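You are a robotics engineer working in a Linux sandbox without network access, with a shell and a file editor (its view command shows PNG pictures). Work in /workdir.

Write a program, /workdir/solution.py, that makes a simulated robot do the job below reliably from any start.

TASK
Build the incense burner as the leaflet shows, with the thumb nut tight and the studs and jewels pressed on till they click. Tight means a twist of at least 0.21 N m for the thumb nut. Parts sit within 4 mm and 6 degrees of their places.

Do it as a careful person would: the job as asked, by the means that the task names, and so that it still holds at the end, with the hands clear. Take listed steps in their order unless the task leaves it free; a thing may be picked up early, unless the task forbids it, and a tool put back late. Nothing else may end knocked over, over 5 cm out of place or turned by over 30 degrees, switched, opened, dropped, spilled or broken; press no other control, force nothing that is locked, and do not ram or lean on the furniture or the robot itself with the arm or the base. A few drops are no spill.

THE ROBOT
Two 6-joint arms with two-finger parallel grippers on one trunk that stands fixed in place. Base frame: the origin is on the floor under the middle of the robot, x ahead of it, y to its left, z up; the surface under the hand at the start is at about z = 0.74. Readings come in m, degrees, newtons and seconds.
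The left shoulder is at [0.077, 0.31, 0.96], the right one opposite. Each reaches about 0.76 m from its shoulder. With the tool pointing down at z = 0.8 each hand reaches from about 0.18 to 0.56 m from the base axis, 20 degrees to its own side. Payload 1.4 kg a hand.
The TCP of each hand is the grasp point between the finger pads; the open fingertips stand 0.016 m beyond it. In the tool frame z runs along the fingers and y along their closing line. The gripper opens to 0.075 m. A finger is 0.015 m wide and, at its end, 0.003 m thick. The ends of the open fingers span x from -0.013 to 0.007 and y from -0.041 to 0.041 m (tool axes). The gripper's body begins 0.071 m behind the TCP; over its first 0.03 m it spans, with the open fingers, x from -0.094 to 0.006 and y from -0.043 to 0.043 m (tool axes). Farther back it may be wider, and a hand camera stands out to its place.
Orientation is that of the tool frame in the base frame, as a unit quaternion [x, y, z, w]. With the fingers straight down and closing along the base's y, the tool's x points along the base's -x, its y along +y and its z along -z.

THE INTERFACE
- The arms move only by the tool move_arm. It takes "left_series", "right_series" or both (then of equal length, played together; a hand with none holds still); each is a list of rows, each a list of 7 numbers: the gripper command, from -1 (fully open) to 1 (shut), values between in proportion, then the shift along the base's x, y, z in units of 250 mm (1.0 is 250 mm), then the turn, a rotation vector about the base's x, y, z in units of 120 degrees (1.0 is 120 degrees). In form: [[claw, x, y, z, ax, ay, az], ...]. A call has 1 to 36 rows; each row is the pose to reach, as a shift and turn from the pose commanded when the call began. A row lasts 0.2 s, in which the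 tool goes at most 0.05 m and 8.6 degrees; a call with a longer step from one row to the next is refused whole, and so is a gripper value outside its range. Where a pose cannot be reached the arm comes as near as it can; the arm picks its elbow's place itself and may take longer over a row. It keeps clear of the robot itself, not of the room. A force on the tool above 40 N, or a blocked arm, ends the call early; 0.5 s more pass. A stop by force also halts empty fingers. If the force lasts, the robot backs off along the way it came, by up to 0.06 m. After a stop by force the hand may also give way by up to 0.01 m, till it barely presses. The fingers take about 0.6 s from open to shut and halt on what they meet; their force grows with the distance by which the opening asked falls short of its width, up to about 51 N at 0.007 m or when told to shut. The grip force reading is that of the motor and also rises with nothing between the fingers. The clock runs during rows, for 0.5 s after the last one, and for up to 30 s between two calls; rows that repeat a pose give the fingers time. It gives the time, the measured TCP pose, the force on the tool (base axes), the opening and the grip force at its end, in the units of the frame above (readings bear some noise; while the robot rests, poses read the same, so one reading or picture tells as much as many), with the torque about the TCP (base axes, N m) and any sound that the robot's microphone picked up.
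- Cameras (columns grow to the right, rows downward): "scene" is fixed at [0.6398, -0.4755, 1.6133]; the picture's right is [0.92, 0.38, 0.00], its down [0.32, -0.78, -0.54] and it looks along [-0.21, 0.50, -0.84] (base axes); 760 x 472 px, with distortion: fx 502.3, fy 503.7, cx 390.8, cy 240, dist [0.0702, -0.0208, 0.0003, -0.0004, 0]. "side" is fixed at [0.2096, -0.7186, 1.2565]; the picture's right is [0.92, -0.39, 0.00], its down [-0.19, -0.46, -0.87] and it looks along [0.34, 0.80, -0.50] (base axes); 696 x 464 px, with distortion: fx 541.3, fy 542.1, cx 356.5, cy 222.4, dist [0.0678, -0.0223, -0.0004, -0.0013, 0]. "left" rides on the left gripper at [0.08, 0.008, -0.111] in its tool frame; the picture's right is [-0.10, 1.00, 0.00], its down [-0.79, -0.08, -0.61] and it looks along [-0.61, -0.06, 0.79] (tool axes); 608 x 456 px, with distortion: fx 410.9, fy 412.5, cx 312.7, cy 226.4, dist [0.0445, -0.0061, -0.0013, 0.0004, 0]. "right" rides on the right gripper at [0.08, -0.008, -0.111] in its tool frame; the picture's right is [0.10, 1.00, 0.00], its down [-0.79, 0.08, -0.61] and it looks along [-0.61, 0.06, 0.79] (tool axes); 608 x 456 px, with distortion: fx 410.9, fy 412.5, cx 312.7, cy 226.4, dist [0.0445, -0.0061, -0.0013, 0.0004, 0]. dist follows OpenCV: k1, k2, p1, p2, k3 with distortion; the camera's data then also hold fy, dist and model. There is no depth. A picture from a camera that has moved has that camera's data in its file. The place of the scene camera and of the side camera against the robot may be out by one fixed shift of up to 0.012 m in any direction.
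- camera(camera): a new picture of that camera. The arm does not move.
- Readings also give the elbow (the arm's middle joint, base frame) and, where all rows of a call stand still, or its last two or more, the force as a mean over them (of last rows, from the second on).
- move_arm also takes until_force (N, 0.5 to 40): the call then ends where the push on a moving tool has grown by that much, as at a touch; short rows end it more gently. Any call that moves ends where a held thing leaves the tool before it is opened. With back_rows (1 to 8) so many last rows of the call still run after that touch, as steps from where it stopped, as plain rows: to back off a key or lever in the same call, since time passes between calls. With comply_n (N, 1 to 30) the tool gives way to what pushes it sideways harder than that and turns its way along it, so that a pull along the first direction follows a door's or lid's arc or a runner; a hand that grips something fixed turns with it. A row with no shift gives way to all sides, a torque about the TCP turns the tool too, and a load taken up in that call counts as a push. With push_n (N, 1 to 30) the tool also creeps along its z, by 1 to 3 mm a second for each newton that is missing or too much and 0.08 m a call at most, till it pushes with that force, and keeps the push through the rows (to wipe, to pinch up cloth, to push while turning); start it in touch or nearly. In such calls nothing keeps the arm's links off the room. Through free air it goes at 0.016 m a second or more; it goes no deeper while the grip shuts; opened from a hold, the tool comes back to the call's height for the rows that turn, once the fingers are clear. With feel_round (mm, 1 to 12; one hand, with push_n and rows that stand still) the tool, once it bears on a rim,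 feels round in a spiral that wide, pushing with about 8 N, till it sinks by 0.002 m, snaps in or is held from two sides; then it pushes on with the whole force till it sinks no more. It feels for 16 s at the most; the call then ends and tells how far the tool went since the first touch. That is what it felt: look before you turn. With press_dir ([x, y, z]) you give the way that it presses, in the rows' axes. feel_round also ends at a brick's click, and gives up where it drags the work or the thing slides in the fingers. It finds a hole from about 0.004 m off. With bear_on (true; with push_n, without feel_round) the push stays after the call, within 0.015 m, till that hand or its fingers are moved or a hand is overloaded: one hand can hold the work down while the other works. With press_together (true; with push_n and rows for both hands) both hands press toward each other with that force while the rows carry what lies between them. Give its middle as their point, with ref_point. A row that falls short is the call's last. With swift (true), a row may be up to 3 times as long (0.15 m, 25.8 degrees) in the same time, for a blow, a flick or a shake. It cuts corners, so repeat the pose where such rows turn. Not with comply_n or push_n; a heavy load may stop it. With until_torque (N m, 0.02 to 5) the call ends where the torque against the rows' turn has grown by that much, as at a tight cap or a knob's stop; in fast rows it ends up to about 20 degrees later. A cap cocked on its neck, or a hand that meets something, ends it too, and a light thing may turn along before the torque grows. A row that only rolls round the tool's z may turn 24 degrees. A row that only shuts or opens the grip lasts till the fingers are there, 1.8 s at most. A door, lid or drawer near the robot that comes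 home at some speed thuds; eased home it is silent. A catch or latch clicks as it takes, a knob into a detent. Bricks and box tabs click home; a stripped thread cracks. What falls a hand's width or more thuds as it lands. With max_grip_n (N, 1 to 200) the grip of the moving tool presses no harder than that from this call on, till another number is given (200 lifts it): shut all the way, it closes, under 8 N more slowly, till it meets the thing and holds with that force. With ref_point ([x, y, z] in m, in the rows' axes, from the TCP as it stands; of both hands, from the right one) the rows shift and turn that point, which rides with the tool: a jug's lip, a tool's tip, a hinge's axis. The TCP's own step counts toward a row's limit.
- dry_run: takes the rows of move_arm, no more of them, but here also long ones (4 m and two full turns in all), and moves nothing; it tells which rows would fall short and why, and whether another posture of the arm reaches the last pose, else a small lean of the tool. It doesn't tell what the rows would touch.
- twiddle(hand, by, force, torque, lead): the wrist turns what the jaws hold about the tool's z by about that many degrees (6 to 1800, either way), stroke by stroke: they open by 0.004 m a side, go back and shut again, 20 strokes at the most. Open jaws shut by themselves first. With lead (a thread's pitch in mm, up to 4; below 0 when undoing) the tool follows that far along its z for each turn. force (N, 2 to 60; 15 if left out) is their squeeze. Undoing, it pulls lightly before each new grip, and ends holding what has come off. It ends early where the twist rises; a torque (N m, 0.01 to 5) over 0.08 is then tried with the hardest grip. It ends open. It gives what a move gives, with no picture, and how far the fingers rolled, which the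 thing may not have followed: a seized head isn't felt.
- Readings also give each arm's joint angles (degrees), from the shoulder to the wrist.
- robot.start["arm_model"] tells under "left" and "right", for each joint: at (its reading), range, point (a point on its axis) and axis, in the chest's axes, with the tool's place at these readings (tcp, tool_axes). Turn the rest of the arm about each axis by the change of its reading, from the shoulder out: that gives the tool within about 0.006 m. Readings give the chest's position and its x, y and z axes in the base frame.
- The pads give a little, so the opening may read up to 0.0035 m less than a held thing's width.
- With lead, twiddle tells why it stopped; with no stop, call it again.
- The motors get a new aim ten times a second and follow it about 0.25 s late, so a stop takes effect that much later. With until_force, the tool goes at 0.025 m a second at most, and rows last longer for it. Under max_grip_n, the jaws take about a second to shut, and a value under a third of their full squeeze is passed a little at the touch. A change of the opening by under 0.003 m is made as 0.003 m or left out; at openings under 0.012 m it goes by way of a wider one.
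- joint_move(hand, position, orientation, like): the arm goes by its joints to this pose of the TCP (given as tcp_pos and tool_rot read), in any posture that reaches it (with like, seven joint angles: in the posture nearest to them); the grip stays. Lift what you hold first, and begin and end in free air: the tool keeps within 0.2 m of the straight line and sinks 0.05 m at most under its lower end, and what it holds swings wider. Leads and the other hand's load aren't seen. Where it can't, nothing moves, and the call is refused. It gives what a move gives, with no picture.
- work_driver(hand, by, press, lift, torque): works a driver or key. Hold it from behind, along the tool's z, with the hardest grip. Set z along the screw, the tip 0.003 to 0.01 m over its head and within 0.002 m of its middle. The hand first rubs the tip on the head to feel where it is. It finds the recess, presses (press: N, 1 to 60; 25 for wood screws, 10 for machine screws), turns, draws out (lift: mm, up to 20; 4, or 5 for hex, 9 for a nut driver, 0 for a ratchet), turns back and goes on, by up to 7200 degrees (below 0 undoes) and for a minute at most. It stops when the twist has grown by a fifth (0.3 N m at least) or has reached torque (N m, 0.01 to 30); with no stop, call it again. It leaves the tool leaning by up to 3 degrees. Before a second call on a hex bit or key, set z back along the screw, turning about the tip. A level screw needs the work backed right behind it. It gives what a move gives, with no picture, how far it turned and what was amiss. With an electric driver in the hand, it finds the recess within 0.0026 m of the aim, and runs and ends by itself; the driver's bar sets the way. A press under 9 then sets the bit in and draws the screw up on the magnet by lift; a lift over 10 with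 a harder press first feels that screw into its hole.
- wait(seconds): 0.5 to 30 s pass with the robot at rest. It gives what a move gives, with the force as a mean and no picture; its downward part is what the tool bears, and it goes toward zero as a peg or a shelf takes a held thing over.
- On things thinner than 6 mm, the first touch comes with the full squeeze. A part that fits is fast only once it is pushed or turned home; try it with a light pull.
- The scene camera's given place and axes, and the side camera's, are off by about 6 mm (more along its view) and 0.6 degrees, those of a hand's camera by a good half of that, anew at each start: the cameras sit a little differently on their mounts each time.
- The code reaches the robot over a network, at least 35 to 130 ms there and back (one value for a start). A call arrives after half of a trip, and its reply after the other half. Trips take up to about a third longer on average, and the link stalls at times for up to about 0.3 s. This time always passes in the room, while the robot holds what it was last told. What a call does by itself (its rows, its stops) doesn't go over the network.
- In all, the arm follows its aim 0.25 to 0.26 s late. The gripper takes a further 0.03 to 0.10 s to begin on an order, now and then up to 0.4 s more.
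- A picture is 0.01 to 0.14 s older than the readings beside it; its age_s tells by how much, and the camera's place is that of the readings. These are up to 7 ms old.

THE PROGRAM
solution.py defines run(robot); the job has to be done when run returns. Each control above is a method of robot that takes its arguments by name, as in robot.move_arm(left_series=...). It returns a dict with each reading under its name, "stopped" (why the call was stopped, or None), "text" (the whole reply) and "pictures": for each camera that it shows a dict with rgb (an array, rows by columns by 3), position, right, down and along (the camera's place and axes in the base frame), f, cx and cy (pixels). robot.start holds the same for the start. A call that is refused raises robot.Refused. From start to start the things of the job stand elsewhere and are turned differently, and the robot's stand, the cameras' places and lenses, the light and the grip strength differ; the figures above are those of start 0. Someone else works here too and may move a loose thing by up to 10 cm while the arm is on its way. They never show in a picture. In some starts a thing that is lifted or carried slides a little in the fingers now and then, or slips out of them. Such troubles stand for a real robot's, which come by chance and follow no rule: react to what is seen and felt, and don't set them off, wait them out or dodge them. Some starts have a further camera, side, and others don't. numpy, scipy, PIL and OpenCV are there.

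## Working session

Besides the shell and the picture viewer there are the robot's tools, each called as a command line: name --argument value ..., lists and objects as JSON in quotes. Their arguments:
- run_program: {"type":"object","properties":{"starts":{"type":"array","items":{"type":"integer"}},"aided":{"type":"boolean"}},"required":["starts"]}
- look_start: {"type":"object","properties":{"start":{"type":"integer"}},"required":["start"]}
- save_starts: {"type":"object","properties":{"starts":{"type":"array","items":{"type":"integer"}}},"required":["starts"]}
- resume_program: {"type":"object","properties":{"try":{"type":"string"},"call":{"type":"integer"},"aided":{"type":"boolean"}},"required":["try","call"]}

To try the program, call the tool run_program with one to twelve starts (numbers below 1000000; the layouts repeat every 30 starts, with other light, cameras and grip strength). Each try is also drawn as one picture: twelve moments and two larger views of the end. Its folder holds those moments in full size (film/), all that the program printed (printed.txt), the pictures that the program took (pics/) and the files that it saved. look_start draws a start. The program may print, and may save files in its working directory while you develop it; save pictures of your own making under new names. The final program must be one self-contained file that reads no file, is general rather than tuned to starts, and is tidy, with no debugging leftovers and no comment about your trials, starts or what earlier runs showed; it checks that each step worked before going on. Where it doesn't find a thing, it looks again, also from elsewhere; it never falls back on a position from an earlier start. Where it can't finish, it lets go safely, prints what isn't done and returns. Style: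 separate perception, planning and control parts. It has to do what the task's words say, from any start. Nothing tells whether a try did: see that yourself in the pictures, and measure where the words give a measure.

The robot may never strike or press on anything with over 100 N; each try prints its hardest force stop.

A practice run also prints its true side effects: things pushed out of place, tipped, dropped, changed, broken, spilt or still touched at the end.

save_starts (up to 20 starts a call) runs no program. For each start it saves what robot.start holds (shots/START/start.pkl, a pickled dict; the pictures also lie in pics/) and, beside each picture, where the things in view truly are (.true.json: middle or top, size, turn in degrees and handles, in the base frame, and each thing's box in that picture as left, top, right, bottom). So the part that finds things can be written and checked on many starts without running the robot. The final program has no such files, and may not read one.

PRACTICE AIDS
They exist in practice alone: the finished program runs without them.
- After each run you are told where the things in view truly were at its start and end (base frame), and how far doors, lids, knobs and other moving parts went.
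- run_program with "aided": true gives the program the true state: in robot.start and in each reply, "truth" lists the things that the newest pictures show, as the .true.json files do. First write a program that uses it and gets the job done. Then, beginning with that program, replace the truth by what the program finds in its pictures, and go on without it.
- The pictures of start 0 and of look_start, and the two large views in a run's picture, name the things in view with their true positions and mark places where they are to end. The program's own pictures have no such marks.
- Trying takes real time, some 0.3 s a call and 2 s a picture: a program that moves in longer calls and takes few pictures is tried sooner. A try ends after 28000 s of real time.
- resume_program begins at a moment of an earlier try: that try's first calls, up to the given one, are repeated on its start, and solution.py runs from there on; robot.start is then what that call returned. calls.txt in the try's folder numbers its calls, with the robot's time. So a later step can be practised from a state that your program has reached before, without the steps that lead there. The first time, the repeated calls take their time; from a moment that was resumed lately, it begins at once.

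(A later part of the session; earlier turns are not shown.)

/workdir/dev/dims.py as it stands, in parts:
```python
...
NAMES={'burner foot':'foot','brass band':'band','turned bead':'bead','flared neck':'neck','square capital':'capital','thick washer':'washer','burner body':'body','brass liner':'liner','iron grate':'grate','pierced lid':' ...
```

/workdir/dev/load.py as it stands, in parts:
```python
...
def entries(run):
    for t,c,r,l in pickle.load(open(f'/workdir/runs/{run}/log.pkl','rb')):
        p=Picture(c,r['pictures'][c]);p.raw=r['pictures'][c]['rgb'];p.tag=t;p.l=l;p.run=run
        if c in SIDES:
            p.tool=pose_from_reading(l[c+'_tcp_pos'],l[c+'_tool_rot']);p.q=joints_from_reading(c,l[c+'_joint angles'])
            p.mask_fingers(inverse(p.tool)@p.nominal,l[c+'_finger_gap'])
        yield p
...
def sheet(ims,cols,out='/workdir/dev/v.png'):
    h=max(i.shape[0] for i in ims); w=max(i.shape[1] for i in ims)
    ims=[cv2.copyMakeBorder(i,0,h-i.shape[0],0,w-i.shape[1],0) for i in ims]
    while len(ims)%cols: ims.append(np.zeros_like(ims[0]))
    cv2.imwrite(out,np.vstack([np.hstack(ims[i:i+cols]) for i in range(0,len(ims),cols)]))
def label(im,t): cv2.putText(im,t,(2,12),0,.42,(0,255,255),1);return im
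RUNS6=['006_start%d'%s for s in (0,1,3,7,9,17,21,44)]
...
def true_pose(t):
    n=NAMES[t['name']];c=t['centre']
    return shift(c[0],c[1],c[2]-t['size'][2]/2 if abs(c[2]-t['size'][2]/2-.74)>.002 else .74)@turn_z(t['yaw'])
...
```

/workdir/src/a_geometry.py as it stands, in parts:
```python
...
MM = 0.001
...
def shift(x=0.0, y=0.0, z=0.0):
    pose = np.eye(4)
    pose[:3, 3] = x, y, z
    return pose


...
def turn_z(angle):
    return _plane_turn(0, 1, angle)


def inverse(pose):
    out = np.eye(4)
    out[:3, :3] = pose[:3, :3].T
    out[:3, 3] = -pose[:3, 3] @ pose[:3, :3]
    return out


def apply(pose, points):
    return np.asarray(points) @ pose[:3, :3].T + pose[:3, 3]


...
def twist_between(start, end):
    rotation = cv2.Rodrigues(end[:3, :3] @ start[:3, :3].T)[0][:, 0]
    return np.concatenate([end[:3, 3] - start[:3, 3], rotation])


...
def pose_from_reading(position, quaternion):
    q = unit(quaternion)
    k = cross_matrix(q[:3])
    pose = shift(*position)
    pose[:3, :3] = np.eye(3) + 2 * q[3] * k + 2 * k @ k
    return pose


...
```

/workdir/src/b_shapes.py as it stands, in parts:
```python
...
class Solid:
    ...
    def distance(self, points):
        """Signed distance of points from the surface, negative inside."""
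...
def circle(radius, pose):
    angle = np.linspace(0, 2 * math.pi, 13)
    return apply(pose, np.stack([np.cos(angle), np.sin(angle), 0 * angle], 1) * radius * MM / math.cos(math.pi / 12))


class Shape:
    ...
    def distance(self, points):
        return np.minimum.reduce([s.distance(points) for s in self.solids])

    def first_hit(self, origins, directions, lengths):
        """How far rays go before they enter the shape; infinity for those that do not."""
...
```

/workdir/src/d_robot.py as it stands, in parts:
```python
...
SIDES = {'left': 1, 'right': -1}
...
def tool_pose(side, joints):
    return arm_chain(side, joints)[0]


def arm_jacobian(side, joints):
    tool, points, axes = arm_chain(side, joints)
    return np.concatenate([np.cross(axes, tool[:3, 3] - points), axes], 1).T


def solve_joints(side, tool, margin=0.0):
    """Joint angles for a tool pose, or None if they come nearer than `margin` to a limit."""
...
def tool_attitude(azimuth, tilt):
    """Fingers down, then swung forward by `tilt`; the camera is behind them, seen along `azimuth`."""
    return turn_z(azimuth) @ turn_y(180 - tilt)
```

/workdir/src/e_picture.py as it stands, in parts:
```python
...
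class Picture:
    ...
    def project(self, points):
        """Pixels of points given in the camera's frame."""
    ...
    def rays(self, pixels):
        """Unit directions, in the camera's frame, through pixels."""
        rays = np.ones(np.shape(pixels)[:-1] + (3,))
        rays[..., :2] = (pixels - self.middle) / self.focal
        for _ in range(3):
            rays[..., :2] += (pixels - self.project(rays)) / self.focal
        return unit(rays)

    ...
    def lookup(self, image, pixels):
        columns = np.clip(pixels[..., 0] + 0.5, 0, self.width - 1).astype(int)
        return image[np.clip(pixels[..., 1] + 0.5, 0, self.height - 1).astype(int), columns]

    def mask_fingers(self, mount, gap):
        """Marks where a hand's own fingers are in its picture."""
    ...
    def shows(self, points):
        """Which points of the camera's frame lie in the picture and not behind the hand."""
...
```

View /workdir/dev/v.png

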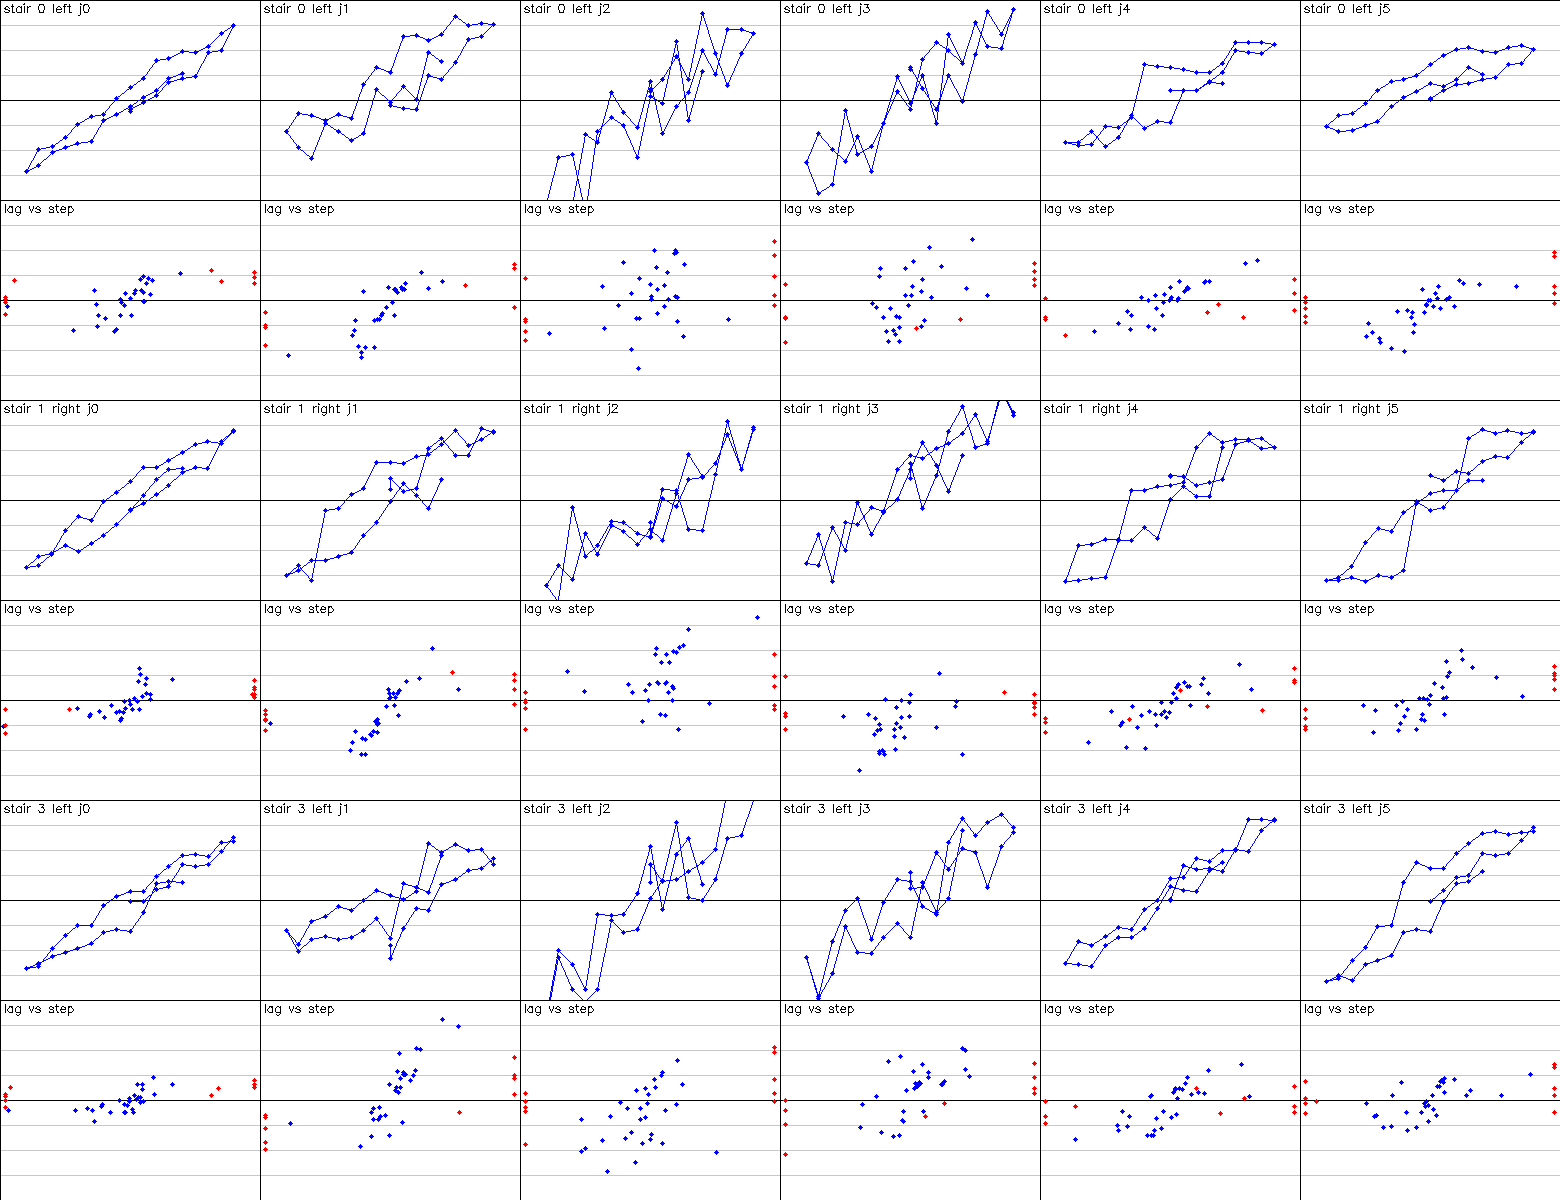

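```bash
cd /workdir && cat > dev/t4.py <<'E'
exec(open('dev/load.py').read())
np.set_printoptions(precision=1)
h='left';L=pickle.load(open(f'runs/007_start3/log.pkl','rb'))
for i,(c,r,hold) in enumerate(L):
    if 22<i<40 or 56<i<72: continue
    T=pose_from_reading(r[h+'_tcp_pos'],r[h+'_tool_rot']);e=twist_between(tool_pose(h,c[h]),T)
    print(i,hold,'%.1f'%(r['t']-L[i-1][1]['t']),(tool_pose(h,c[h])[:3,3]-[.46,.27,.9])/MM,'err',e[:3]/MM,np.degrees(e[3:]),r[h+'_joint angles'][1:5],r[h+'_force'])
E
python3 dev/t4.py
```

```text
0 1 -118.0 [ 0.  0. -0.] err [-1.5  0.   2.6] [0. 0. 0.] [40.6, 0.0, 67.2, 72.2] [-1.6, -0.5, -0.7]
1 1 1.0 [ 0.  0. -0.] err [-1.5  0.   2.7] [-0.  -0.1  0. ] [40.6, 0.0, 67.2, 72.2] [-1.6, -0.8, -0.4]
2 1 1.0 [-0.9  1.1 -1. ] err [-0.1 -0.1  2.3] [ 0.2 -0.3 -0.1] [40.8, 0.0, 67.2, 72.1] [-3.1, 0.1, -0.2]
3 1 1.0 [-1.8  2.3 -1.9] err [-0.9 -0.3  2.1] [ 0.1 -0.  -0.1] [41.0, 0.0, 67.1, 72.5] [-2.9, -1.2, 0.1]
4 1 1.0 [-2.7  3.4 -2.8] err [ 0.4 -1.2  2.7] [-0.  -0.4 -0.1] [41.0, 0.0, 67.2, 72.3] [0.5, -0.6, 0.4]
5 1 1.0 [-3.6  4.5 -3.8] err [-0.2 -0.6  1.8] [-0.1 -0.1 -0.1] [41.2, 0.0, 67.3, 72.5] [-0.8, 0.1, 0.5]
6 1 0.9 [-4.6  5.6 -4.7] err [ 0.4 -1.2  1.9] [-0.  -0.3 -0.1] [41.4, 0.0, 67.3, 72.6] [-0.3, -0.1, 0.0]
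7 1 1.0 [-5.5  6.7 -5.6] err [-0.1 -2.1 -0.2] [-0.1 -0.3 -0.1] [41.4, 0.0, 68.0, 72.1] [1.2, -0.8, 0.1]
8 1 1.0 [-6.4  7.8 -6.5] err [-0.5 -1.5  1.2] [-0.  -0.2 -0.1] [41.4, 0.0, 67.9, 72.6] [-1.2, -1.0, -0.2]
9 1 1.0 [-7.4  8.9 -7.4] err [-0.1 -1.2  1.6] [-0.  -0.3 -0.1] [41.5, 0.0, 67.9, 72.7] [-4.3, 0.0, 0.1]
10 1 1.0 [-7.4  8.9 -7.4] err [-0.3 -1.5  2. ] [-0.  -0.3 -0.1] [41.5, 0.0, 67.9, 72.7] [-1.6, 0.3, -0.4]
11 1 1.0 [-6.4  7.8 -6.5] err [-0.2 -0.5  1.6] [ 0.1 -0.1 -0.1] [41.6, 0.0, 67.6, 72.8] [-6.3, 0.3, -1.6]
12 1 1.0 [-5.5  6.7 -5.6] err [-0.7 -0.4  0.8] [ 0.2  0.1 -0.2] [41.6, 0.0, 67.5, 72.8] [-1.3, 0.9, -0.5]
13 1 1.0 [-4.6  5.6 -4.7] err [ 0.7 -0.2  0.8] [-0.  -0.1 -0.2] [41.6, 0.0, 67.1, 72.6] [0.1, 0.5, 0.0]
14 1 1.0 [-3.6  4.5 -3.8] err [0.  0.8 1.3] [ 0.1  0.1 -0.2] [41.7, 0.0, 66.7, 73.0] [-2.0, 1.2, 0.4]
15 1 1.0 [-2.7  3.4 -2.8] err [-0.2  0.7 -0.6] [ 0.1  0.3 -0.2] [41.6, 0.0, 67.0, 72.5] [0.0, -0.1, -0.2]
16 1 1.0 [-1.8  2.3 -1.9] err [-1.   1.1 -1.6] [ 0.2  0.1 -0.2] [41.1, 0.0, 67.7, 71.9] [-1.9, -0.2, -1.3]
17 1 1.0 [-0.9  1.1 -1. ] err [0.4 0.4 0.2] [ 0.1 -0.2 -0.2] [41.1, 0.0, 67.1, 71.9] [-0.9, 0.3, -1.1]
18 1 1.0 [ 0.  0. -0.] err [-0.8  1.5 -0.2] [ 0.2  0.2 -0.2] [41.1, 0.0, 67.0, 72.2] [-0.6, 0.9, -0.4]
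19 1 1.1 [ 0.9 -1.1  1. ] err [-0.5  1.6 -0.4] [ 0.1  0.3 -0.3] [41.1, 0.0, 66.7, 72.1] [-1.7, 0.2, -0.3]
20 1 1.0 [ 1.8 -2.3  1.9] err [-0.3  1.7 -0.7] [ 0.1  0.2 -0.2] [41.1, 0.0, 66.6, 72.0] [0.4, 0.4, 0.1]
21 1 1.0 [ 2.7 -3.4  2.9] err [-0.2  0.4 -1.7] [0.  0.2 0. ] [41.0, 0.0, 66.6, 71.7] [1.1, 0.3, 1.0]
22 1 0.9 [ 3.6 -4.5  3.9] err [ 0.2  1.4 -0.2] [0.1 0.3 0. ] [41.0, 0.0, 66.1, 72.0] [-1.4, 0.1, 0.1]
40 0 1.0 [ 1.7  2.6 -3.9] err [-0.3 -0.1 -0. ] [-0.1 -0.  -0.1] [41.3, 0.0, 67.3, 71.2] [1.5, 0.0, 0.4]
41 5 1.7 [ 1.7  2.6 -3.9] err [-0.3 -0.2 -0.1] [-0.1 -0.  -0.1] [41.3, 0.0, 67.3, 71.2] [0.0, 0.3, 1.3]
42 0 1.0 [-3.8 -3.  -4.9] err [-0.1  1.7  0.1] [ 0.3 -0.2  0.3] [41.3, 0.0, 67.8, 71.8] [1.6, -0.4, -0.2]
43 0 1.0 [-0.2 -1.6  1. ] err [-1.2  0.3 -2.4] [-0.   0.4 -0.1] [41.1, 0.0, 67.4, 71.8] [-0.5, 1.2, -0.7]
44 0 1.0 [ 0.6 -0.5  0.7] err [-0.5 -0.3 -0. ] [-0.1  0.2  0.2] [41.1, 0.0, 66.8, 72.1] [2.3, 0.4, 1.0]
45 5 1.8 [ 0.6 -0.5  0.7] err [-0.7 -0.2 -0. ] [-0.1  0.3  0.2] [41.1, 0.0, 66.8, 72.1] [-0.3, -0.6, -1.2]
46 0 1.0 [  2.5 -18.6  13. ] err [-1.5  0.8 -2.9] [0.  0.5 0.1] [39.4, 0.0, 67.2, 71.5] [0.3, -0.3, -0.4]
47 0 1.1 [-1.4  5.2  3.1] err [-0.  -0.   2.2] [ 0.1 -0.6 -0.1] [40.1, 0.0, 67.4, 72.2] [-4.7, -0.2, -0.5]
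48 0 1.0 [-0.  -3.8  5.3] err [-0.1  1.3 -1.9] [0.3 0.2 0.3] [40.4, 0.0, 67.2, 71.9] [4.3, 0.8, 0.9]
49 5 1.8 [-0.  -3.8  5.3] err [-0.2  1.6 -2.1] [0.3 0.2 0.3] [40.5, 0.0, 67.2, 71.9] [1.5, 0.1, -0.1]
50 0 1.0 [ 0.9 -0.9  6.7] err [-0.9  0.5 -2.6] [-0.2  0.4 -0.1] [40.3, 0.0, 67.3, 71.8] [0.1, 0.5, 0.4]
51 0 1.0 [ 0.4  1.7 -2.3] err [ 0.7 -0.3  3.4] [-0.1 -0.8  0.1] [40.5, 0.0, 67.5, 71.3] [-0.8, 0.2, 0.7]
52 0 1.0 [-1.4  1.2  1.9] err [ 1.   0.7 -2.1] [ 0.2  0.  -0.1] [40.9, 0.0, 67.3, 71.8] [1.4, -0.6, -0.1]
53 5 1.8 [-1.4  1.2  1.9] err [ 1.   0.8 -2.1] [ 0.3  0.  -0.1] [40.9, 0.0, 67.3, 71.8] [0.9, 0.0, 0.2]
54 0 0.9 [8.8 0.  1. ] err [-0.7  1.   1. ] [-0.1 -0.  -0.2] [41.2, 0.0, 66.1, 71.0] [-4.7, 0.7, -1.0]
55 0 1.1 [1.8 1.4 0.3] err [0.6 0.  0.3] [-0.1 -0.2 -0. ] [41.1, 0.0, 66.6, 71.8] [7.8, -0.1, 0.1]
56 0 1.0 [-3.1 -3.7 -2.6] err [0.8 1.5 1.4] [ 0.3 -0.4 -0.2] [41.2, 0.0, 67.1, 72.3] [0.0, 0.5, 0.4]
72 1 4.0 [-50.1 -40.5  10.8] err [-0.5 -0.7 -1.4] [-0.1  0.3  0.1] [27.1, 0.0, 86.7, 63.7] [2.8, -1.0, 0.4]
73 1 4.0 [-57.3 -51.2  -4.3] err [-0.2  0.5 -1.1] [0.  0.2 0.1] [14.4, 0.0, 107.4, 41.8] [2.2, -0.6, 0.1]
74 1 4.0 [-116.7  -30.4   17.6] err [ 0.2 -0.4  0.2] [ 0.1  0.1 -0.2] [-2.8, 0.0, 121.4, 42.1] [0.7, -0.7, 0.3]
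75 1 4.0 [-89.5 -68.3  -0.3] err [-0.6 -0.3  0.4] [-0.  -0.3 -0.3] [16.1, 0.0, 103.7, 56.2] [-1.2, 1.4, -0.6]
76 1 4.0 [-117.5   29.9   -9.5] err [ 0.3 -0.8  0.2] [0.1 0.4 0.1] [4.6, 0.0, 119.6, 45.4] [1.1, -1.1, -0.2]
77 1 4.1 [-97.4 -32.8  -0.9] err [0.6 0.1 0.5] [ 0.2 -0.2  0.3] [15.6, 0.0, 104.7, 55.3] [0.7, 0.6, -0.8]
78 1 3.9 [-57.5  -9.8  -8.5] err [-0.1 -1.2  1.2] [-0.2 -0.1 -0.1] [22.5, 0.0, 96.9, 55.9] [-1.7, -0.5, 0.6]
79 1 4.1 [-74.4 -66.6 -12.5] err [ 1.1  0.1 -0.8] [0.2 0.2 0. ] [17.4, 0.0, 105.1, 47.8] [0.2, -0.5, -0.3]
80 1 3.9 [-59.6 -42.4 -14.6] err [0.2 0.1 0.9] [ 0.1 -0.3  0.1] [25.0, 0.0, 95.0, 56.5] [2.4, -2.0, 0.6]
81 1 4.1 [-48.5  -2.8  13.8] err [ 0.4 -1.  -1.1] [-0.  -0.  -0.2] [26.5, 0.0, 87.1, 66.0] [-0.3, -0.8, -0.2]
```

```bash
cd /workdir && cat dev/e3.py; grep -v "^$" runs/005_start0/printed.txt | tail -42 | cut -c1-210; tail -22 runs/005_start0/calls.txt | cut -c1-200
```

```text
def run(robot):
    import sys
    sys.stdout=open('out.txt','w',buffering=1)
    b=Bot(robot);h='right'
    p=np.array([.40,-.06,.84]);R=tool(bearing(h,p),5)
    b.jgo(h,p,R)
    def show(t):
        q,Q=b.pose(h);print(t,b.last['t'],np.round((q-p)*1000,1),np.round(Rot.from_matrix(Q@R.T).as_rotvec(degrees=True),1),b.last[h+'_force'],b.last[h+'_finger_gap'],b.last['stopped'] or '')
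    for i in range(3): b.last=robot.wait(seconds=.5);show('wait')
    for i in range(3): b.rel(h,[0,0,0]);show('zero')
    for ax in (2,0,1):
        c=0
        for s in [1,1,1,1,-1,-1,-1,-1,.3,.3,.3,-.3,-.3,-.3]:
            d=np.zeros(3);d[ax]=s/1000;c+=s
            b.rel(h,d,hold=0);show('ax%d %.1f'%(ax,c))
    for i in range(3):
        b.rel(h,[0,0,.03],step=.01);show('up');b.rel(h,[0,0,-.03],step=.01);show('dn')
    b.rel(h,[0,0,-.07],claw=1);show('dn70');b.pic(h)
    for i in range(12):
        b.rel(h,[0,0,-.003],hold=2);show('dn%d'%(73+3*i))
    b.pic(h);b.pic('side')
    for i in range(3): b.last=robot.wait(seconds=1);show('wait')
    b.rel(h,[0,0,0]);show('zero')
    b.rel(h,[0,0,.04]);show('up40')
    b.rel(h,[0,0,-.04],step=.004,until_force=3);show('touch3');print(b.last['text'][:300])
    b.rel(h,[0,0,.02]);show('up20')
    b.rel(h,[0,0,-.04],step=.004,until_force=6);show('touch6')
    b.rel(h,[0,0,0],hold=10,push_n=25);show('push25');print(b.last['text'][:300]);b.pic(h)
    b.rel(h,[0,0,.02]);show('up20')
    for c in [-1,-.5,0,.3,.5,.7,.8,.9]:
        b.rel(h,[0,0,0],claw=c,hold=0);show('claw %.1f'%c)
    b.save()
69 63.4 s move_arm
70 63.4 s camera
71 63.5 s camera
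72 65.0 s wait
73 66.6 s wait
74 68.1 s wait
75 69.1 s move_arm
76 70.1 s move_arm
77 71.0 s move_arm
78 72.0 s move_arm
79 74.7 s move_arm
80 77.5 s move_arm
81 77.5 s camera
82 78.5 s move_arm
83 79.8 s move_arm
84 80.8 s move_arm
85 81.8 s move_arm
86 82.7 s move_arm
87 83.5 s move_arm
88 84.5 s move_arm
89 85.4 s move_arm
90 86.4 s move_arm
```

```bash
cd /workdir && grep -E "^(dn|up|touch|push|wait)" runs/005_start0/out.txt | tail -23 | cut -c1-250; grep -A2 "^push25" runs/005_start0/out.txt | tail -2
```

```text
dn 48.2 [0.7 0.1 2.9] [ 0.4 -0.4 -0.3] [3.6, 3.7, -0.2] 0.0749 
dn70 49.4 [ -0.4  -1.  -69.7] [ 0.2 -0.2 -0.1] [0.8, 0.6, 0.4] 0.0 
dn73 50.6 [  0.   -0.5 -71. ] [ 0.2 -0.3 -0.1] [-1.0, 0.8, 1.0] 0.0 
dn76 51.8 [ -0.7  -0.8 -75. ] [ 0.  -0.2 -0.2] [-0.6, -0.3, 0.2] 0.0 
dn79 52.9 [  0.   -0.2 -76.5] [ 0.1 -0.3 -0.1] [-0.3, -0.1, 1.2] 0.0 
dn82 54.1 [  0.3  -0.8 -80.6] [ 0.1 -0.3 -0.1] [-0.4, -0.6, 0.0] 0.0 
dn85 55.2 [  0.4  -0.2 -82.6] [ 0.1 -0.3 -0.1] [-0.4, 0.1, -0.1] 0.0 
dn88 56.4 [  0.6   0.1 -83.5] [ 0.1 -0.3 -0.1] [-1.2, -1.7, 2.1] 0.0 
dn91 57.6 [  0.6   0.2 -83.7] [ 0.1 -0.3 -0.1] [-0.2, -0.4, 3.0] 0.0 
dn94 58.7 [  0.7   0.1 -83.9] [ 0.1 -0.3 -0.1] [-1.1, -1.8, 4.4] 0.0 
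dn97 59.9 [  0.8   0.1 -84. ] [ 0.1 -0.3 -0.1] [-1.0, -0.6, 5.5] 0.0 
dn100 61.1 [  0.7   0.3 -84.1] [ 0.1 -0.3 -0.1] [-1.3, -1.0, 6.6] 0.0 
dn103 62.2 [  0.7   0.3 -84.3] [ 0.1 -0.3 -0.1] [-1.4, -1.2, 7.2] 0.0 
dn106 63.4 [  0.7   0.3 -84.5] [ 0.1 -0.3 -0.1] [-1.9, -1.0, 8.6] 0.0 
wait 65.0 [  0.7   0.3 -84.5] [ 0.1 -0.3 -0.1] [-1.9, -0.2, 9.1] 0.0 
wait 66.6 [  0.7   0.3 -84.5] [ 0.1 -0.3 -0.1] [-1.1, -1.5, 8.8] 0.0 
wait 68.1 [  0.7   0.3 -84.5] [ 0.1 -0.3 -0.1] [-1.0, -1.9, 9.3] 0.0 
up40 70.1 [ -4.4  -3.3 -71.6] [-0.6  0.7 -0.2] [1.1, 0.4, -2.2] 0.0 
touch3 71.0 [ -4.7  -2.6 -72. ] [-0.6  0.7 -0.1] [0.8, -0.1, 0.2] 0.0 stopped in row 2 (right hand): the force on the tool changed by as much as was asked; the commanded pose now lies on the row's line, as far along as the tool got
up20 72.0 [ -6.3  -3.3 -56.1] [-1.   1.2  0.1] [0.0, 0.7, 0.4] 0.0 
touch6 74.7 [ -4.4  -2.8 -83.3] [-0.6  0.6 -0.2] [-0.9, -0.1, 0.1] 0.0 stopped in row 11 (right hand): the force on the tool changed by as much as was asked; the commanded pose now lies on the row's line, as far along as the tool got
push25 77.5 [ -3.5  -2.8 -86.6] [-1.3  1.7 -0.1] [-4.3, -1.9, 20.6] 0.0 
up20 78.5 [ -3.5  -2.4 -85.3] [-1.3  1.7 -0.1] [0.3, 0.1, 13.3] 0.0 
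t: 77.5
left_tcp_pos: [0.2735, 0.4467, 1.0093]
```

```bash
cd /workdir && cat > dev/e5.py <<'E'
import pickle
def run(robot):
    log=[];last=robot.start;h='right'
    cmd=[solve_joints(h,pose_from_reading(last[h+'_tcp_pos'],last[h+'_tool_rot']),-9)]
    def go(tag,T,n,hold=2,claw=.97,**kw):
        P0=tool_pose(h,cmd[0]);rows=[]
        for u in list(np.arange(1,n+1)/n)+[1]*hold:
            t=twist_between(P0,tool_pose(h,cmd[0]+(T-cmd[0])*u));rows.append([claw,*map(float,t[:3]/.25),*map(float,np.degrees(t[3:])/120)])
        cmd[0]=T.copy()
        r=robot.move_arm(right_series=rows,**kw);log.append((tag,T.copy(),{k:v for k,v in r.items() if k!='pictures'}));return r
    at=lambda z:solve_joints(h,shift(.39,-.04,z)@tool_attitude(38,0))
    go('go',at(.84),10);go('near',at(.765),4);Q=at(.757);go('touch',Q,2)
    KP=np.array([80,80,80,10,10,10.])
    for F in (3,6,10,15,20,25,30,15,0): go('J %d'%F,Q+np.degrees(arm_jacobian(h,Q).T@[0,0,-F,0,0,0]/KP),4)
    go('up',at(.78),3);go('up',at(.8),3);go('dn',at(.77),3)
    for z in (.75,.73,.71): go('z',at(z),4)
    go('up',at(.78),4);go('up',at(.8),3);go('dn',at(.77),3)
    go('z',at(.73),4);go('zero',at(.73),1);go('zero',at(.73),1);go('up',at(.78),4);go('up',at(.8),3);go('dn',at(.77),3)
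    go('z',at(.73),4);robot.wait(seconds=2);go('up',at(.78),4);go('up',at(.8),3);go('dn',at(.77),3)
    pickle.dump(log,open('log.pkl','wb'))
E
cat src/a_geometry.py src/d_robot.py dev/e5.py > solution.py
cat > dev/t4.py <<'E'
exec(open('dev/load.py').read())
np.set_printoptions(precision=1)
h='right';L=pickle.load(open(f'runs/008_start0/log.pkl','rb'))
for i,(tag,c,r) in enumerate(L):
    T=pose_from_reading(r[h+'_tcp_pos'],r[h+'_tool_rot']);e=twist_between(shift(.39,-.04,.757)@tool_attitude(38,0),T);q=solve_joints(h,T)
    print(tag,e[:3]/MM,np.degrees(e[3:]),'lag',c-q,r.get(h+'_mean force'),'tau',arm_jacobian(h,q).T@np.r_[r[h+'_force'],r[h+'_wrist_torque']],r['stopped'] or '')
E
```

```text
(no output)
```

run_program --starts '[0]' --aided true

```text
start 0: the program ran to its end; ended at 55 s after 32 calls; force stops 0; side effects: none; picture: runs/008_start0/film.png
truly, at the start (base frame, m): burner foot middle [0.5, 0.018, 0.822], turned -90.0 degrees; brass band middle [0.386, 0.267, 0.745], turned -54.0 degrees; turned bead middle [0.473, 0.218, 0.756], turned 84.0 degrees; brass band middle [0.468, 0.153, 0.745], turned -20.0 degrees; flared neck middle [0.617, 0.318, 0.752], turned -56.0 degrees; square capital middle [0.562, 0.174, 0.753], turned -98.0 degrees; thick washer middle [0.47, 0.327, 0.743], turned -98.0 degrees; burner body middle [0.483, -0.287, 0.79], turned 172.0 degrees; brass liner middle [0.687, -0.225, 0.758], turned -71.0 degrees; iron grate middle [0.323, -0.145, 0.75], turned -74.0 degrees; pierced lid middle [0.621, -0.117, 0.766], turned 13.0 degrees; thumb nut middle [0.395, 0.191, 0.747], turned -48.0 degrees; brass corner stud middle [0.463, -0.119, 0.749], turned -60.0 degrees; red jewel middle [0.344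, 0.075, 0.746], turned 11.0 degrees; brass corner stud middle [0.629, -0.023, 0.749], turned 75.0 degrees; red jewel middle [0.339, -0.205, 0.746], turned -173.0 degrees
truly, at the end (base frame, m): burner foot middle [0.5, 0.018, 0.822], turned -90.0 degrees; brass band middle [0.386, 0.267, 0.745], turned -54.0 degrees; turned bead middle [0.473, 0.218, 0.756], turned 84.0 degrees; brass band middle [0.468, 0.153, 0.745], turned -20.0 degrees; flared neck middle [0.617, 0.318, 0.752], turned -56.0 degrees; square capital middle [0.562, 0.174, 0.753], turned -98.0 degrees; thick washer middle [0.47, 0.327, 0.743], turned -98.0 degrees; burner body middle [0.483, -0.287, 0.79], turned 172.0 degrees; brass liner middle [0.687, -0.225, 0.758], turned -71.0 degrees; iron grate middle [0.323, -0.145, 0.75], turned -74.0 degrees; pierced lid middle [0.621, -0.117, 0.766], turned 13.0 degrees; thumb nut middle [0.395, 0.191, 0.747], turned -48.0 degrees; brass corner stud middle [0.463, -0.119, 0.749], turned -60.0 degrees; red jewel middle [0.344, 0.075, 0.746], turned 11.0 degrees; brass corner stud middle [0.629, -0.023, 0.749], turned 75.0 degrees; red jewel middle [0.339, -0.205, 0.746], turned -173.0 degrees
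```

```bash
cd /workdir && python3 dev/t4.py
```

```text
go [-0.2 -1.2 83.7] [ 0.1  0.  -0.2] lag [ 0.2  0.3 -0.4  0.1 -0.1 -0. ] [-1.07, -1.01, -0.5] tau [ 0.1  0.3  0.1 -0.1  0.1  0. ] 
near [ 1.3  1.2 10.7] [ 0.3 -0.1 -0.1] lag [ 0.   0.2  0.4 -0.3 -0.1 -0. ] [-0.55, -0.65, 1.12] tau [ 0.2 -0.2  0.1  0.2  0.1  0. ] 
touch [1.  0.7 3. ] [ 0.1 -0.1 -0.1] lag [ 0.   0.2  0.4 -0.4 -0.1 -0. ] [-0.24, -0.28, 1.13] tau [-0.1  0.   0.2  0.2 -0.  -0. ] 
J 3 [ 0.6  0.3 -0.9] [ 0.3 -0.1 -0.1] lag [ 0.1  0.9  0.1 -0.2 -0.1 -0. ] [2.84, 2.2, 4.04] tau [ 0.5 -2.5 -2.3 -0.9  0.2  0.1] 
J 6 [ 0.5  0.2 -1.3] [ 0.2 -0.2 -0.1] lag [ 0.   1.7  0.5 -1.  -0.  -0. ] [1.03, 1.2, 6.56] tau [ 0.2 -3.  -1.7 -0.1  0.1  0. ] 
J 10 [ 0.9 -0.7 -2.3] [ 0.1 -0.1 -0.3] lag [ 0.2  2.7  1.1 -2.  -0.1 -0.1] [-1.26, -0.58, 8.98] tau [ 0.1 -3.6 -1.6  0.4  0.   0. ] 
J 15 [ 0.5 -0.3 -3. ] [ 0.  -0.1 -0.2] lag [ 0.1  4.   1.7 -3.2  0.  -0.1] [0.4, 0.22, 14.8] tau [ 0.1 -5.7 -2.5  0.6  0.   0. ] 
J 20 [ 0.2 -0.2 -3.6] [ 0.1 -0.2 -0.2] lag [ 0.   5.5  2.1 -4.1  0.1 -0.2] [1.32, 1.09, 19.65] tau [ 0.2 -8.1 -4.1  0.4  0.1  0.1] 
J 25 [ 0.2 -0.6 -4.3] [ 0.  -0.1 -0.2] lag [ 0.1  6.8  2.8 -5.4  0.  -0.1] [-0.63, -0.22, 22.49] tau [-0.  -8.8 -3.9  1.  -0.  -0. ] 
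J 30 [ 0.  -0.8 -5.3] [-0.1 -0.  -0.2] lag [ 0.1  8.1  3.6 -6.8  0.1 -0.1] [-0.56, 0.14, 27.48] tau [  0.3 -11.1  -5.3   0.8   0.1   0. ] 
J 15 [ 0.3 -0.3 -3. ] [ 0.1 -0.3 -0.2] lag [ 0.   4.3  1.3 -2.8  0.1 -0.2] [-1.15, -0.41, 13.25] tau [ 0.2 -5.1 -2.   0.8  0.   0. ] 
J 0 [1.5 0.3 1.6] [ 0.1 -0.3 -0.1] lag [ 0.1  0.2  0.1  0.1  0.1 -0. ] [0.37, 0.12, -0.61] tau [-0.   0.2  0.2  0.1 -0.  -0. ] 
up [-1.  -0.6 19.5] [-0.3  0.1  0.1] lag [-0.1 -0.4 -0.2  0.3  0.1 -0. ] [1.55, 0.75, -1.13] tau [-0.4 -0.2 -1.6 -1.6 -0.1 -0.1] 
up [-1.  -1.3 39.6] [-0.3  0.3 -0.1] lag [ 0.  -0.3 -0.3  0.2  0.1 -0.1] [1.22, 0.83, -1.15] tau [-0.1  0.1 -0.  -0.1 -0.  -0. ] 
dn [ 0.7  0.3 15.9] [ 0.1 -0.2 -0.1] lag [ 0.   0.4  0.1 -0.2  0.1 -0.1] [-0.04, -0.38, 0.93] tau [0.1 0.2 0.3 0.2 0.1 0. ] 
z [ 1.   0.4 -1.1] [ 0.1 -0.3 -0.1] lag [ 0.   0.8  0.1 -0.5  0.1 -0.1] [-0.88, -0.6, 3.93] tau [-0.2 -1.3 -0.5  0.2 -0.1 -0. ] 
z [ 1.2  0.6 -2.4] [ 0.  -0.1 -0.1] lag [ 0.   2.7  0.9 -3.5  0.  -0.1] [-3.63, -2.54, 9.49] tau [ 0.1 -3.1 -0.8  1.   0.   0. ] 
z [ 1.4  0.2 -3.3] [-0.1 -0.  -0.2] lag [ 0.1  5.1  1.1 -6.2  0.1 -0.1] [-2.62, -1.28, 17.02] tau [ 0.3 -6.4 -2.2  1.4  0.1  0. ] 
up [-0.9 -1.  18.6] [-0.4  0.4 -0.1] lag [ 0.  -0.7  0.1  0.1  0.1 -0.1] [0.66, 0.64, -1.37] tau [ 0.   0.6  0.4  0.1 -0.  -0. ] 
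up [-1.4 -2.3 38.4] [-0.4  0.4 -0.1] lag [ 0.1 -0.3 -0.6  0.4  0.1  0. ] [0.59, 0.31, -1.27] tau [-0.   0.4  0.2  0.  -0.   0. ] 
dn [ 0.2 -0.7 15. ] [ 0.1 -0.2 -0.1] lag [ 0.1  0.5 -0.4  0.1  0.1 -0. ] [0.32, 0.35, 0.91] tau [-0.3  0.1  0.2  0.2 -0.1 -0. ] 
z [ 1.   0.1 -2.1] [ 0.1 -0.2 -0.1] lag [ 0.   3.   0.5 -3.3  0.1 -0. ] [-3.3, -2.35, 10.22] tau [-0.2 -3.4 -0.7  1.2 -0.1 -0. ] 
zero [ 1.   0.1 -2.1] [ 0.1 -0.2 -0.1] lag [ 0.   3.   0.5 -3.3  0.1 -0. ] [-2.37, -1.98, 9.4] tau [ 0.1 -3.3 -0.5  1.3  0.   0. ] 
zero [ 1.   0.1 -2.1] [ 0.1 -0.2 -0.1] lag [ 0.   3.   0.5 -3.3  0.1 -0. ] [-1.99, -1.67, 9.75] tau [-0.  -3.5 -0.8  1.1  0.  -0. ] 
up [-0.9 -0.5 19.1] [-0.3  0.1 -0.1] lag [-0.1 -0.5 -0.1  0.3  0.1 -0.1] [1.59, 0.69, -1.58] tau [-0.3 -0.2 -0.3 -0.3 -0.1 -0.1] 
up [-0.7 -1.1 39.9] [-0.3  0.3 -0.1] lag [ 0.  -0.4 -0.1  0.1  0.1 -0.1] [0.21, 0.31, -1.5] tau [-0.3  0.4  0.2 -0.  -0.1 -0.1] 
dn [ 0.8 -0.1 15.7] [ 0.1 -0.2 -0.2] lag [ 0.1  0.4 -0.  -0.2  0.1 -0.1] [-0.45, -0.56, 1.12] tau [ 0.  -0.2  0.1  0.3  0.   0. ] 
z [ 1.8  0.9 -2.2] [ 0.1 -0.3 -0.2] lag [ 0.   2.8  0.8 -3.3  0.1 -0.2] [-2.67, -2.0, 9.74] tau [ 0.1 -3.1 -0.8  0.9  0.   0. ] 
up [-1.4 -1.7 19.6] [-0.3  0.1 -0.1] lag [ 0.  -0.1 -0.6  0.5  0.1 -0.1] [1.38, 1.07, -1.09] tau [-0.3 -0.2 -0.3 -0.2 -0.2 -0. ] 
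up [-2.1 -1.9 38.9] [-0.4  0.4 -0.1] lag [ 0.  -0.2 -0.7  0.4  0.1 -0.1] [0.12, -0.13, -1.19] tau [ 0.2  0.2  0.  -0.1  0.   0.1] 
dn [ 0.7 -0.5 15.9] [ 0.1 -0.2 -0.2] lag [ 0.1  0.5 -0.1 -0.1  0.1 -0.1] [-1.76, -0.91, 1.16] tau [-0.2  0.1  0.3  0.2 -0.1  0. ] 
```

```bash
cd /workdir
cat > dev/colstat.py <<'E'
exec(open('dev/load.py').read())
M=pickle.load(open('dev/mounts.pkl','rb'));C=pickle.load(open('dev/campose.pkl','rb'))
rng=np.random.default_rng(0);D={}
def feat(rgb):
    l=np.log(rgb+6);return np.stack([l[...,0]-l[...,1],l[...,2]-l[...,1],l[...,1]],-1)
for run in RUNS6:
    for i,p in enumerate(entries(run)):
        if (run,i) not in C or p.name not in SIDES: continue
        p.mask_fingers(M[run,p.name],p.finger_gap);cam=C[run,i][0];F=feat(p.rgb)
        P=np.c_[rng.uniform(.27,.66,4000),rng.uniform(-.33,.45,4000),np.full(4000,.74)];Pc=apply(inverse(cam),P);k=p.shows(Pc)
        if k.sum()<200: continue
        f=p.lookup(F,p.project(Pc[k]));ref=np.median(f[f[:,0]<np.percentile(f[:,0],10)+.15],0)
        if i==3 or i==14: print(run,p.name,ref)
        mask=np.zeros(F.shape[:2],np.uint8)
        for t in C[run]:
            n=NAMES[t['name']];s=SHAPES[n];T=inverse(cam)@true_pose(t)
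            if T[2,3]<.05: continue
            px=p.project(apply(T,s.cloud));cv2.fillConvexPoly(mask,cv2.convexHull(px.astype(np.int32)),1)
            if n=='stud' or not p.shows(apply(T,s.cloud)).all(): continue
            u=rng.uniform(px.min(0),px.max(0),(150,2));d=p.rays(u)@T[:3,:3];o=np.tile(inverse(T)[:3,3],(150,1));h=s.first_hit(o,d,np.ones(150));g=np.isfinite(h)
            X=o[g]+d[g]*h[g,None];col=np.array([so.colour for so in s.solids])[np.argmin([so.distance(X) for so in s.solids],0)]
            for c in set(col): D.setdefault((n,int(c)),[]).append(p.lookup(F,u[g][col==c])-ref)
        mask=cv2.dilate(mask,np.ones((7,7),np.uint8));D.setdefault(('table',0),[]).append((f-ref)[p.lookup(mask,p.project(Pc[k]))==0][:300])
D={k:np.concatenate(v) for k,v in D.items()};pickle.dump(D,open('dev/col.pkl','wb'))
ims=[]
for k,v in sorted(D.items(),key=lambda a:a[0][1]):
    print(k,len(v),np.percentile(v,[5,50,95],axis=0).T.ravel())
    for ax,r in ((1,(-1.4,.4)),(2,(-2,1.4))):
        H=np.histogram2d(v[:,ax],v[:,0],(90,90),(r,(-.3,1.8)))[0][::-1];im=cv2.resize(cv2.applyColorMap((255*np.log1p(H)/np.log1p(H.max())).astype(np.uint8),2),(190,190),interpolation=0)
        cv2.circle(im,(int(.3/2.1*190),int(190*r[1]/(r[1]-r[0]))),3,(255,255,255));ims.append(label(im,'%s %d'%k))
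sheet(ims,8)
E
python3 dev/colstat.py
```

```text
006_start0 left [-0.29 -0.02  4.75]
006_start0 right [-0.26 -0.01  4.83]
006_start1 left [-0.32  0.03  4.91]
006_start1 right [-0.31  0.05  4.84]
006_start3 left [-0.17 -0.07  4.91]
006_start3 right [-0.16 -0.05  4.83]
006_start7 left [-0.22 -0.08  4.97]
006_start7 right [-0.22 -0.04  4.76]
006_start9 left [-0.23 -0.07  4.85]
006_start9 right [-0.24 -0.02  4.75]
006_start17 left [-0.19 -0.07  4.67]
006_start17 right [-0.18 -0.06  4.83]
006_start21 left [-0.26 -0.06  4.78]
006_start21 right [-0.22 -0.06  4.68]
006_start44 left [-0.15 -0.12  4.78]
006_start44 right [-0.14 -0.11  4.69]
('table', 0) 48600 [-0.04  0.    0.18 -0.07 -0.    0.01 -0.52  0.01  0.14]
('band', 1) 7433 [ 0.13  0.42  0.53 -1.08 -0.78 -0.11 -0.9  -0.35  0.41]
('jewel', 1) 6220 [ 0.06  0.33  0.94 -0.91 -0.5  -0.06 -0.99 -0.63 -0.  ]
('lid', 1) 3694 [ 0.23  0.46  0.55 -1.1  -0.82 -0.3  -0.91 -0.31  0.44]
('foot', 1) 6 [ 0.51  0.71  0.85 -1.25 -0.65 -0.38 -1.16 -1.04 -0.36]
('liner', 1) 1386 [ 0.15  0.44  0.77 -1.42 -0.81 -0.06 -1.26 -0.56  0.31]
('capital', 2) 2211 [ 0.21  0.56  0.74 -0.46 -0.22 -0.08 -1.38 -0.51 -0.25]
('foot', 2) 423 [ 0.42  0.56  0.67 -0.4  -0.21 -0.11 -1.71 -0.45 -0.07]
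('neck', 2) 2898 [ 0.22  0.55  0.66 -0.34 -0.22 -0.09 -1.74 -0.47 -0.18]
('bead', 3) 2739 [ 0.24  0.38  0.46 -0.46 -0.31 -0.21 -0.89  0.28  0.61]
('body', 3) 1792 [ 0.16  0.32  0.44 -0.43 -0.28 -0.05 -0.5  -0.06  0.66]
('jewel', 4) 5060 [ 0.72  1.31  1.74 -0.4  -0.02  0.09 -1.22 -0.78 -0.2 ]
('nut', 5) 4096 [-0.03  0.23  0.28 -0.08 -0.03  0.03 -0.65 -0.15  0.4 ]
('washer', 5) 5242 [-0.02  0.23  0.28 -0.06 -0.03  0.02 -0.68 -0.09  0.4 ]
('grate', 5) 4381 [ 0.07  0.23  0.29 -0.05  0.01  0.03 -1.31 -0.64 -0.26]
('foot', 5) 48 [ 0.13  0.22  0.51 -0.19 -0.04  0.03 -0.96 -0.44  0.35]
```

View /workdir/dev/v.png

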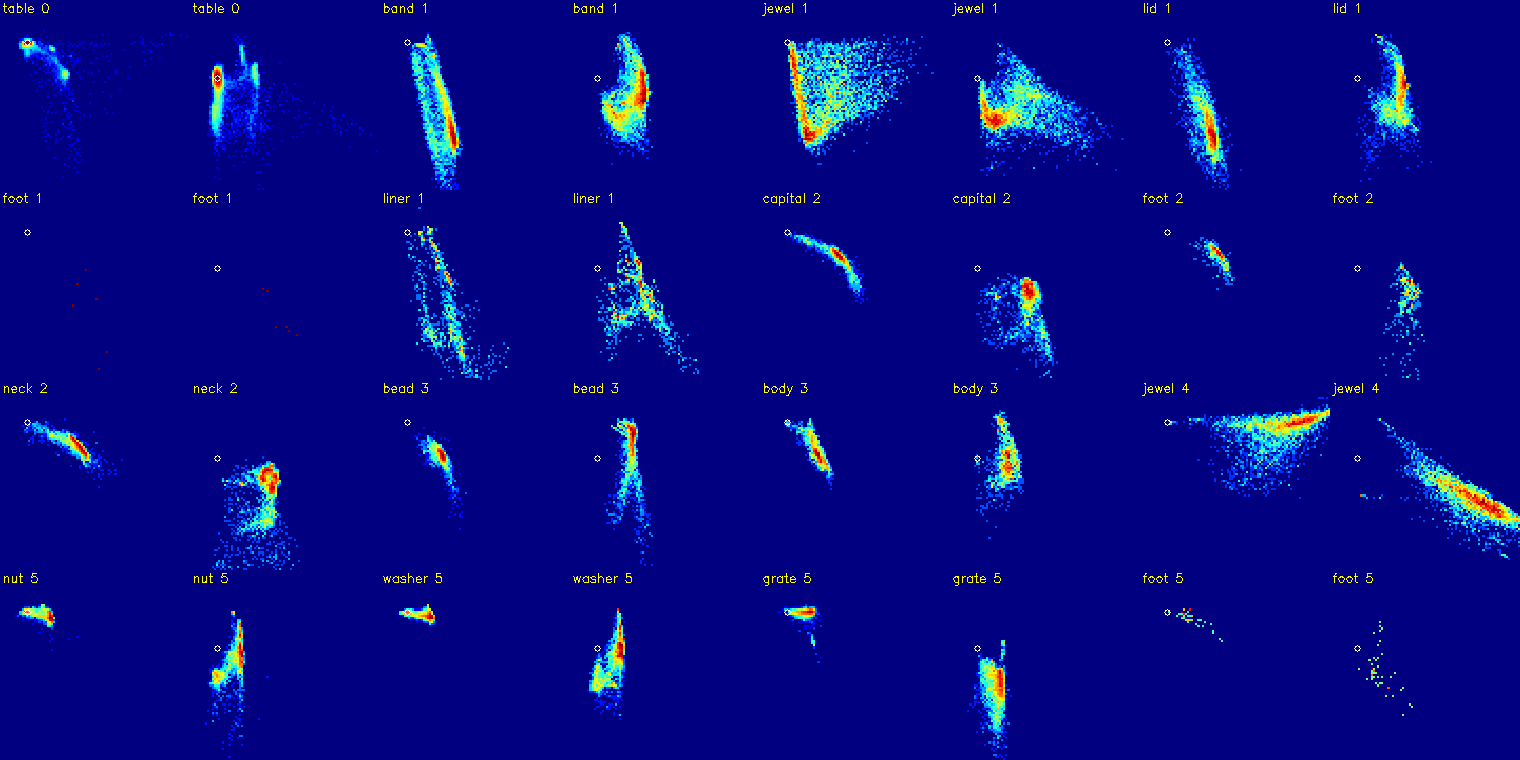

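```bash
cd /workdir && cat > dev/e5.py <<'E'
import pickle
def run(robot):
    np.set_printoptions(precision=1,suppress=True)
    out=open('out.txt','w');last=robot.start
    cmd={h:solve_joints(h,pose_from_reading(last[h+'_tcp_pos'],last[h+'_tool_rot']),-9) for h in SIDES}
    claw={'left':.85,'right':.3}
    def go(T,n,hold=1):
        kw={}
        for h in T:
            P0=tool_pose(h,cmd[h]);rows=[]
            for u in list(np.arange(1,n+1)/n)+[1]*hold:
                t=twist_between(P0,tool_pose(h,cmd[h]+(T[h]-cmd[h])*u));rows.append([claw[h],*map(float,t[:3]/.25),*map(float,np.degrees(t[3:])/120)])
            kw[h+'_series']=rows;cmd[h]=T[h].copy()
        print(robot.dry_run(**kw)['text'][:300],file=out)
        r=robot.move_arm(**kw)
        print([(np.array(r[h+'_tcp_pos'])-tool_pose(h,cmd[h])[:3,3])/MM for h in SIDES],r['stopped'],r['right_force'],r['right_finger_gap'],[l for l in r['text'].split('\n') if ':' not in l[:24] and 'allow' not in l],file=out);return r
    def at(h,d): return solve_joints(h,shift(.36,0,.93)@tool_attitude(-70*SIDES[h],65)@turn_z(90 if h=='right' else 0)@shift(0,0,-.016-d))
    go({h:at(h,.06) for h in SIDES},24)
    go({'left':at('left',0)},4)
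    for d in (.03,.015,.005,0,-.005,-.012):
        go({'right':at('right',d)},2)
        if d in (.015,0): robot.camera(camera='right');robot.camera(camera='left')
    go({'right':at('right',0)},2);claw['right']=.65;go({'right':at('right',0)},2)
    go({'right':at('right',.02)},2);claw['right']=.95
    for d in (.02,.005,0,-.005,-.012): go({'right':at('right',d)},2)
    robot.camera(camera='right');robot.camera(camera='left')
    go({'right':at('right',.05)},3)
E
cat src/a_geometry.py src/d_robot.py dev/e5.py > solution.py
python3 - <<'E'
exec(open('dev/load.py').read())
for h in SIDES:
  for d in (.06,-.012): print(solve_joints(h,shift(.36,0,.93)@tool_attitude(-70*SIDES[h],65)@turn_z(90 if h=='right' else 0)@shift(0,0,-.016-d)))
E
```

```text
[-25.66 -11.91 140.43  -5.41 -39.3   22.44]
[-34.22   3.46 135.33 -18.9  -32.    16.94]
[ 16.45  -1.39 140.48 -10.95  46.81  60.22]
[ 25.87  12.55 135.27 -24.81  39.13  67.71]
```

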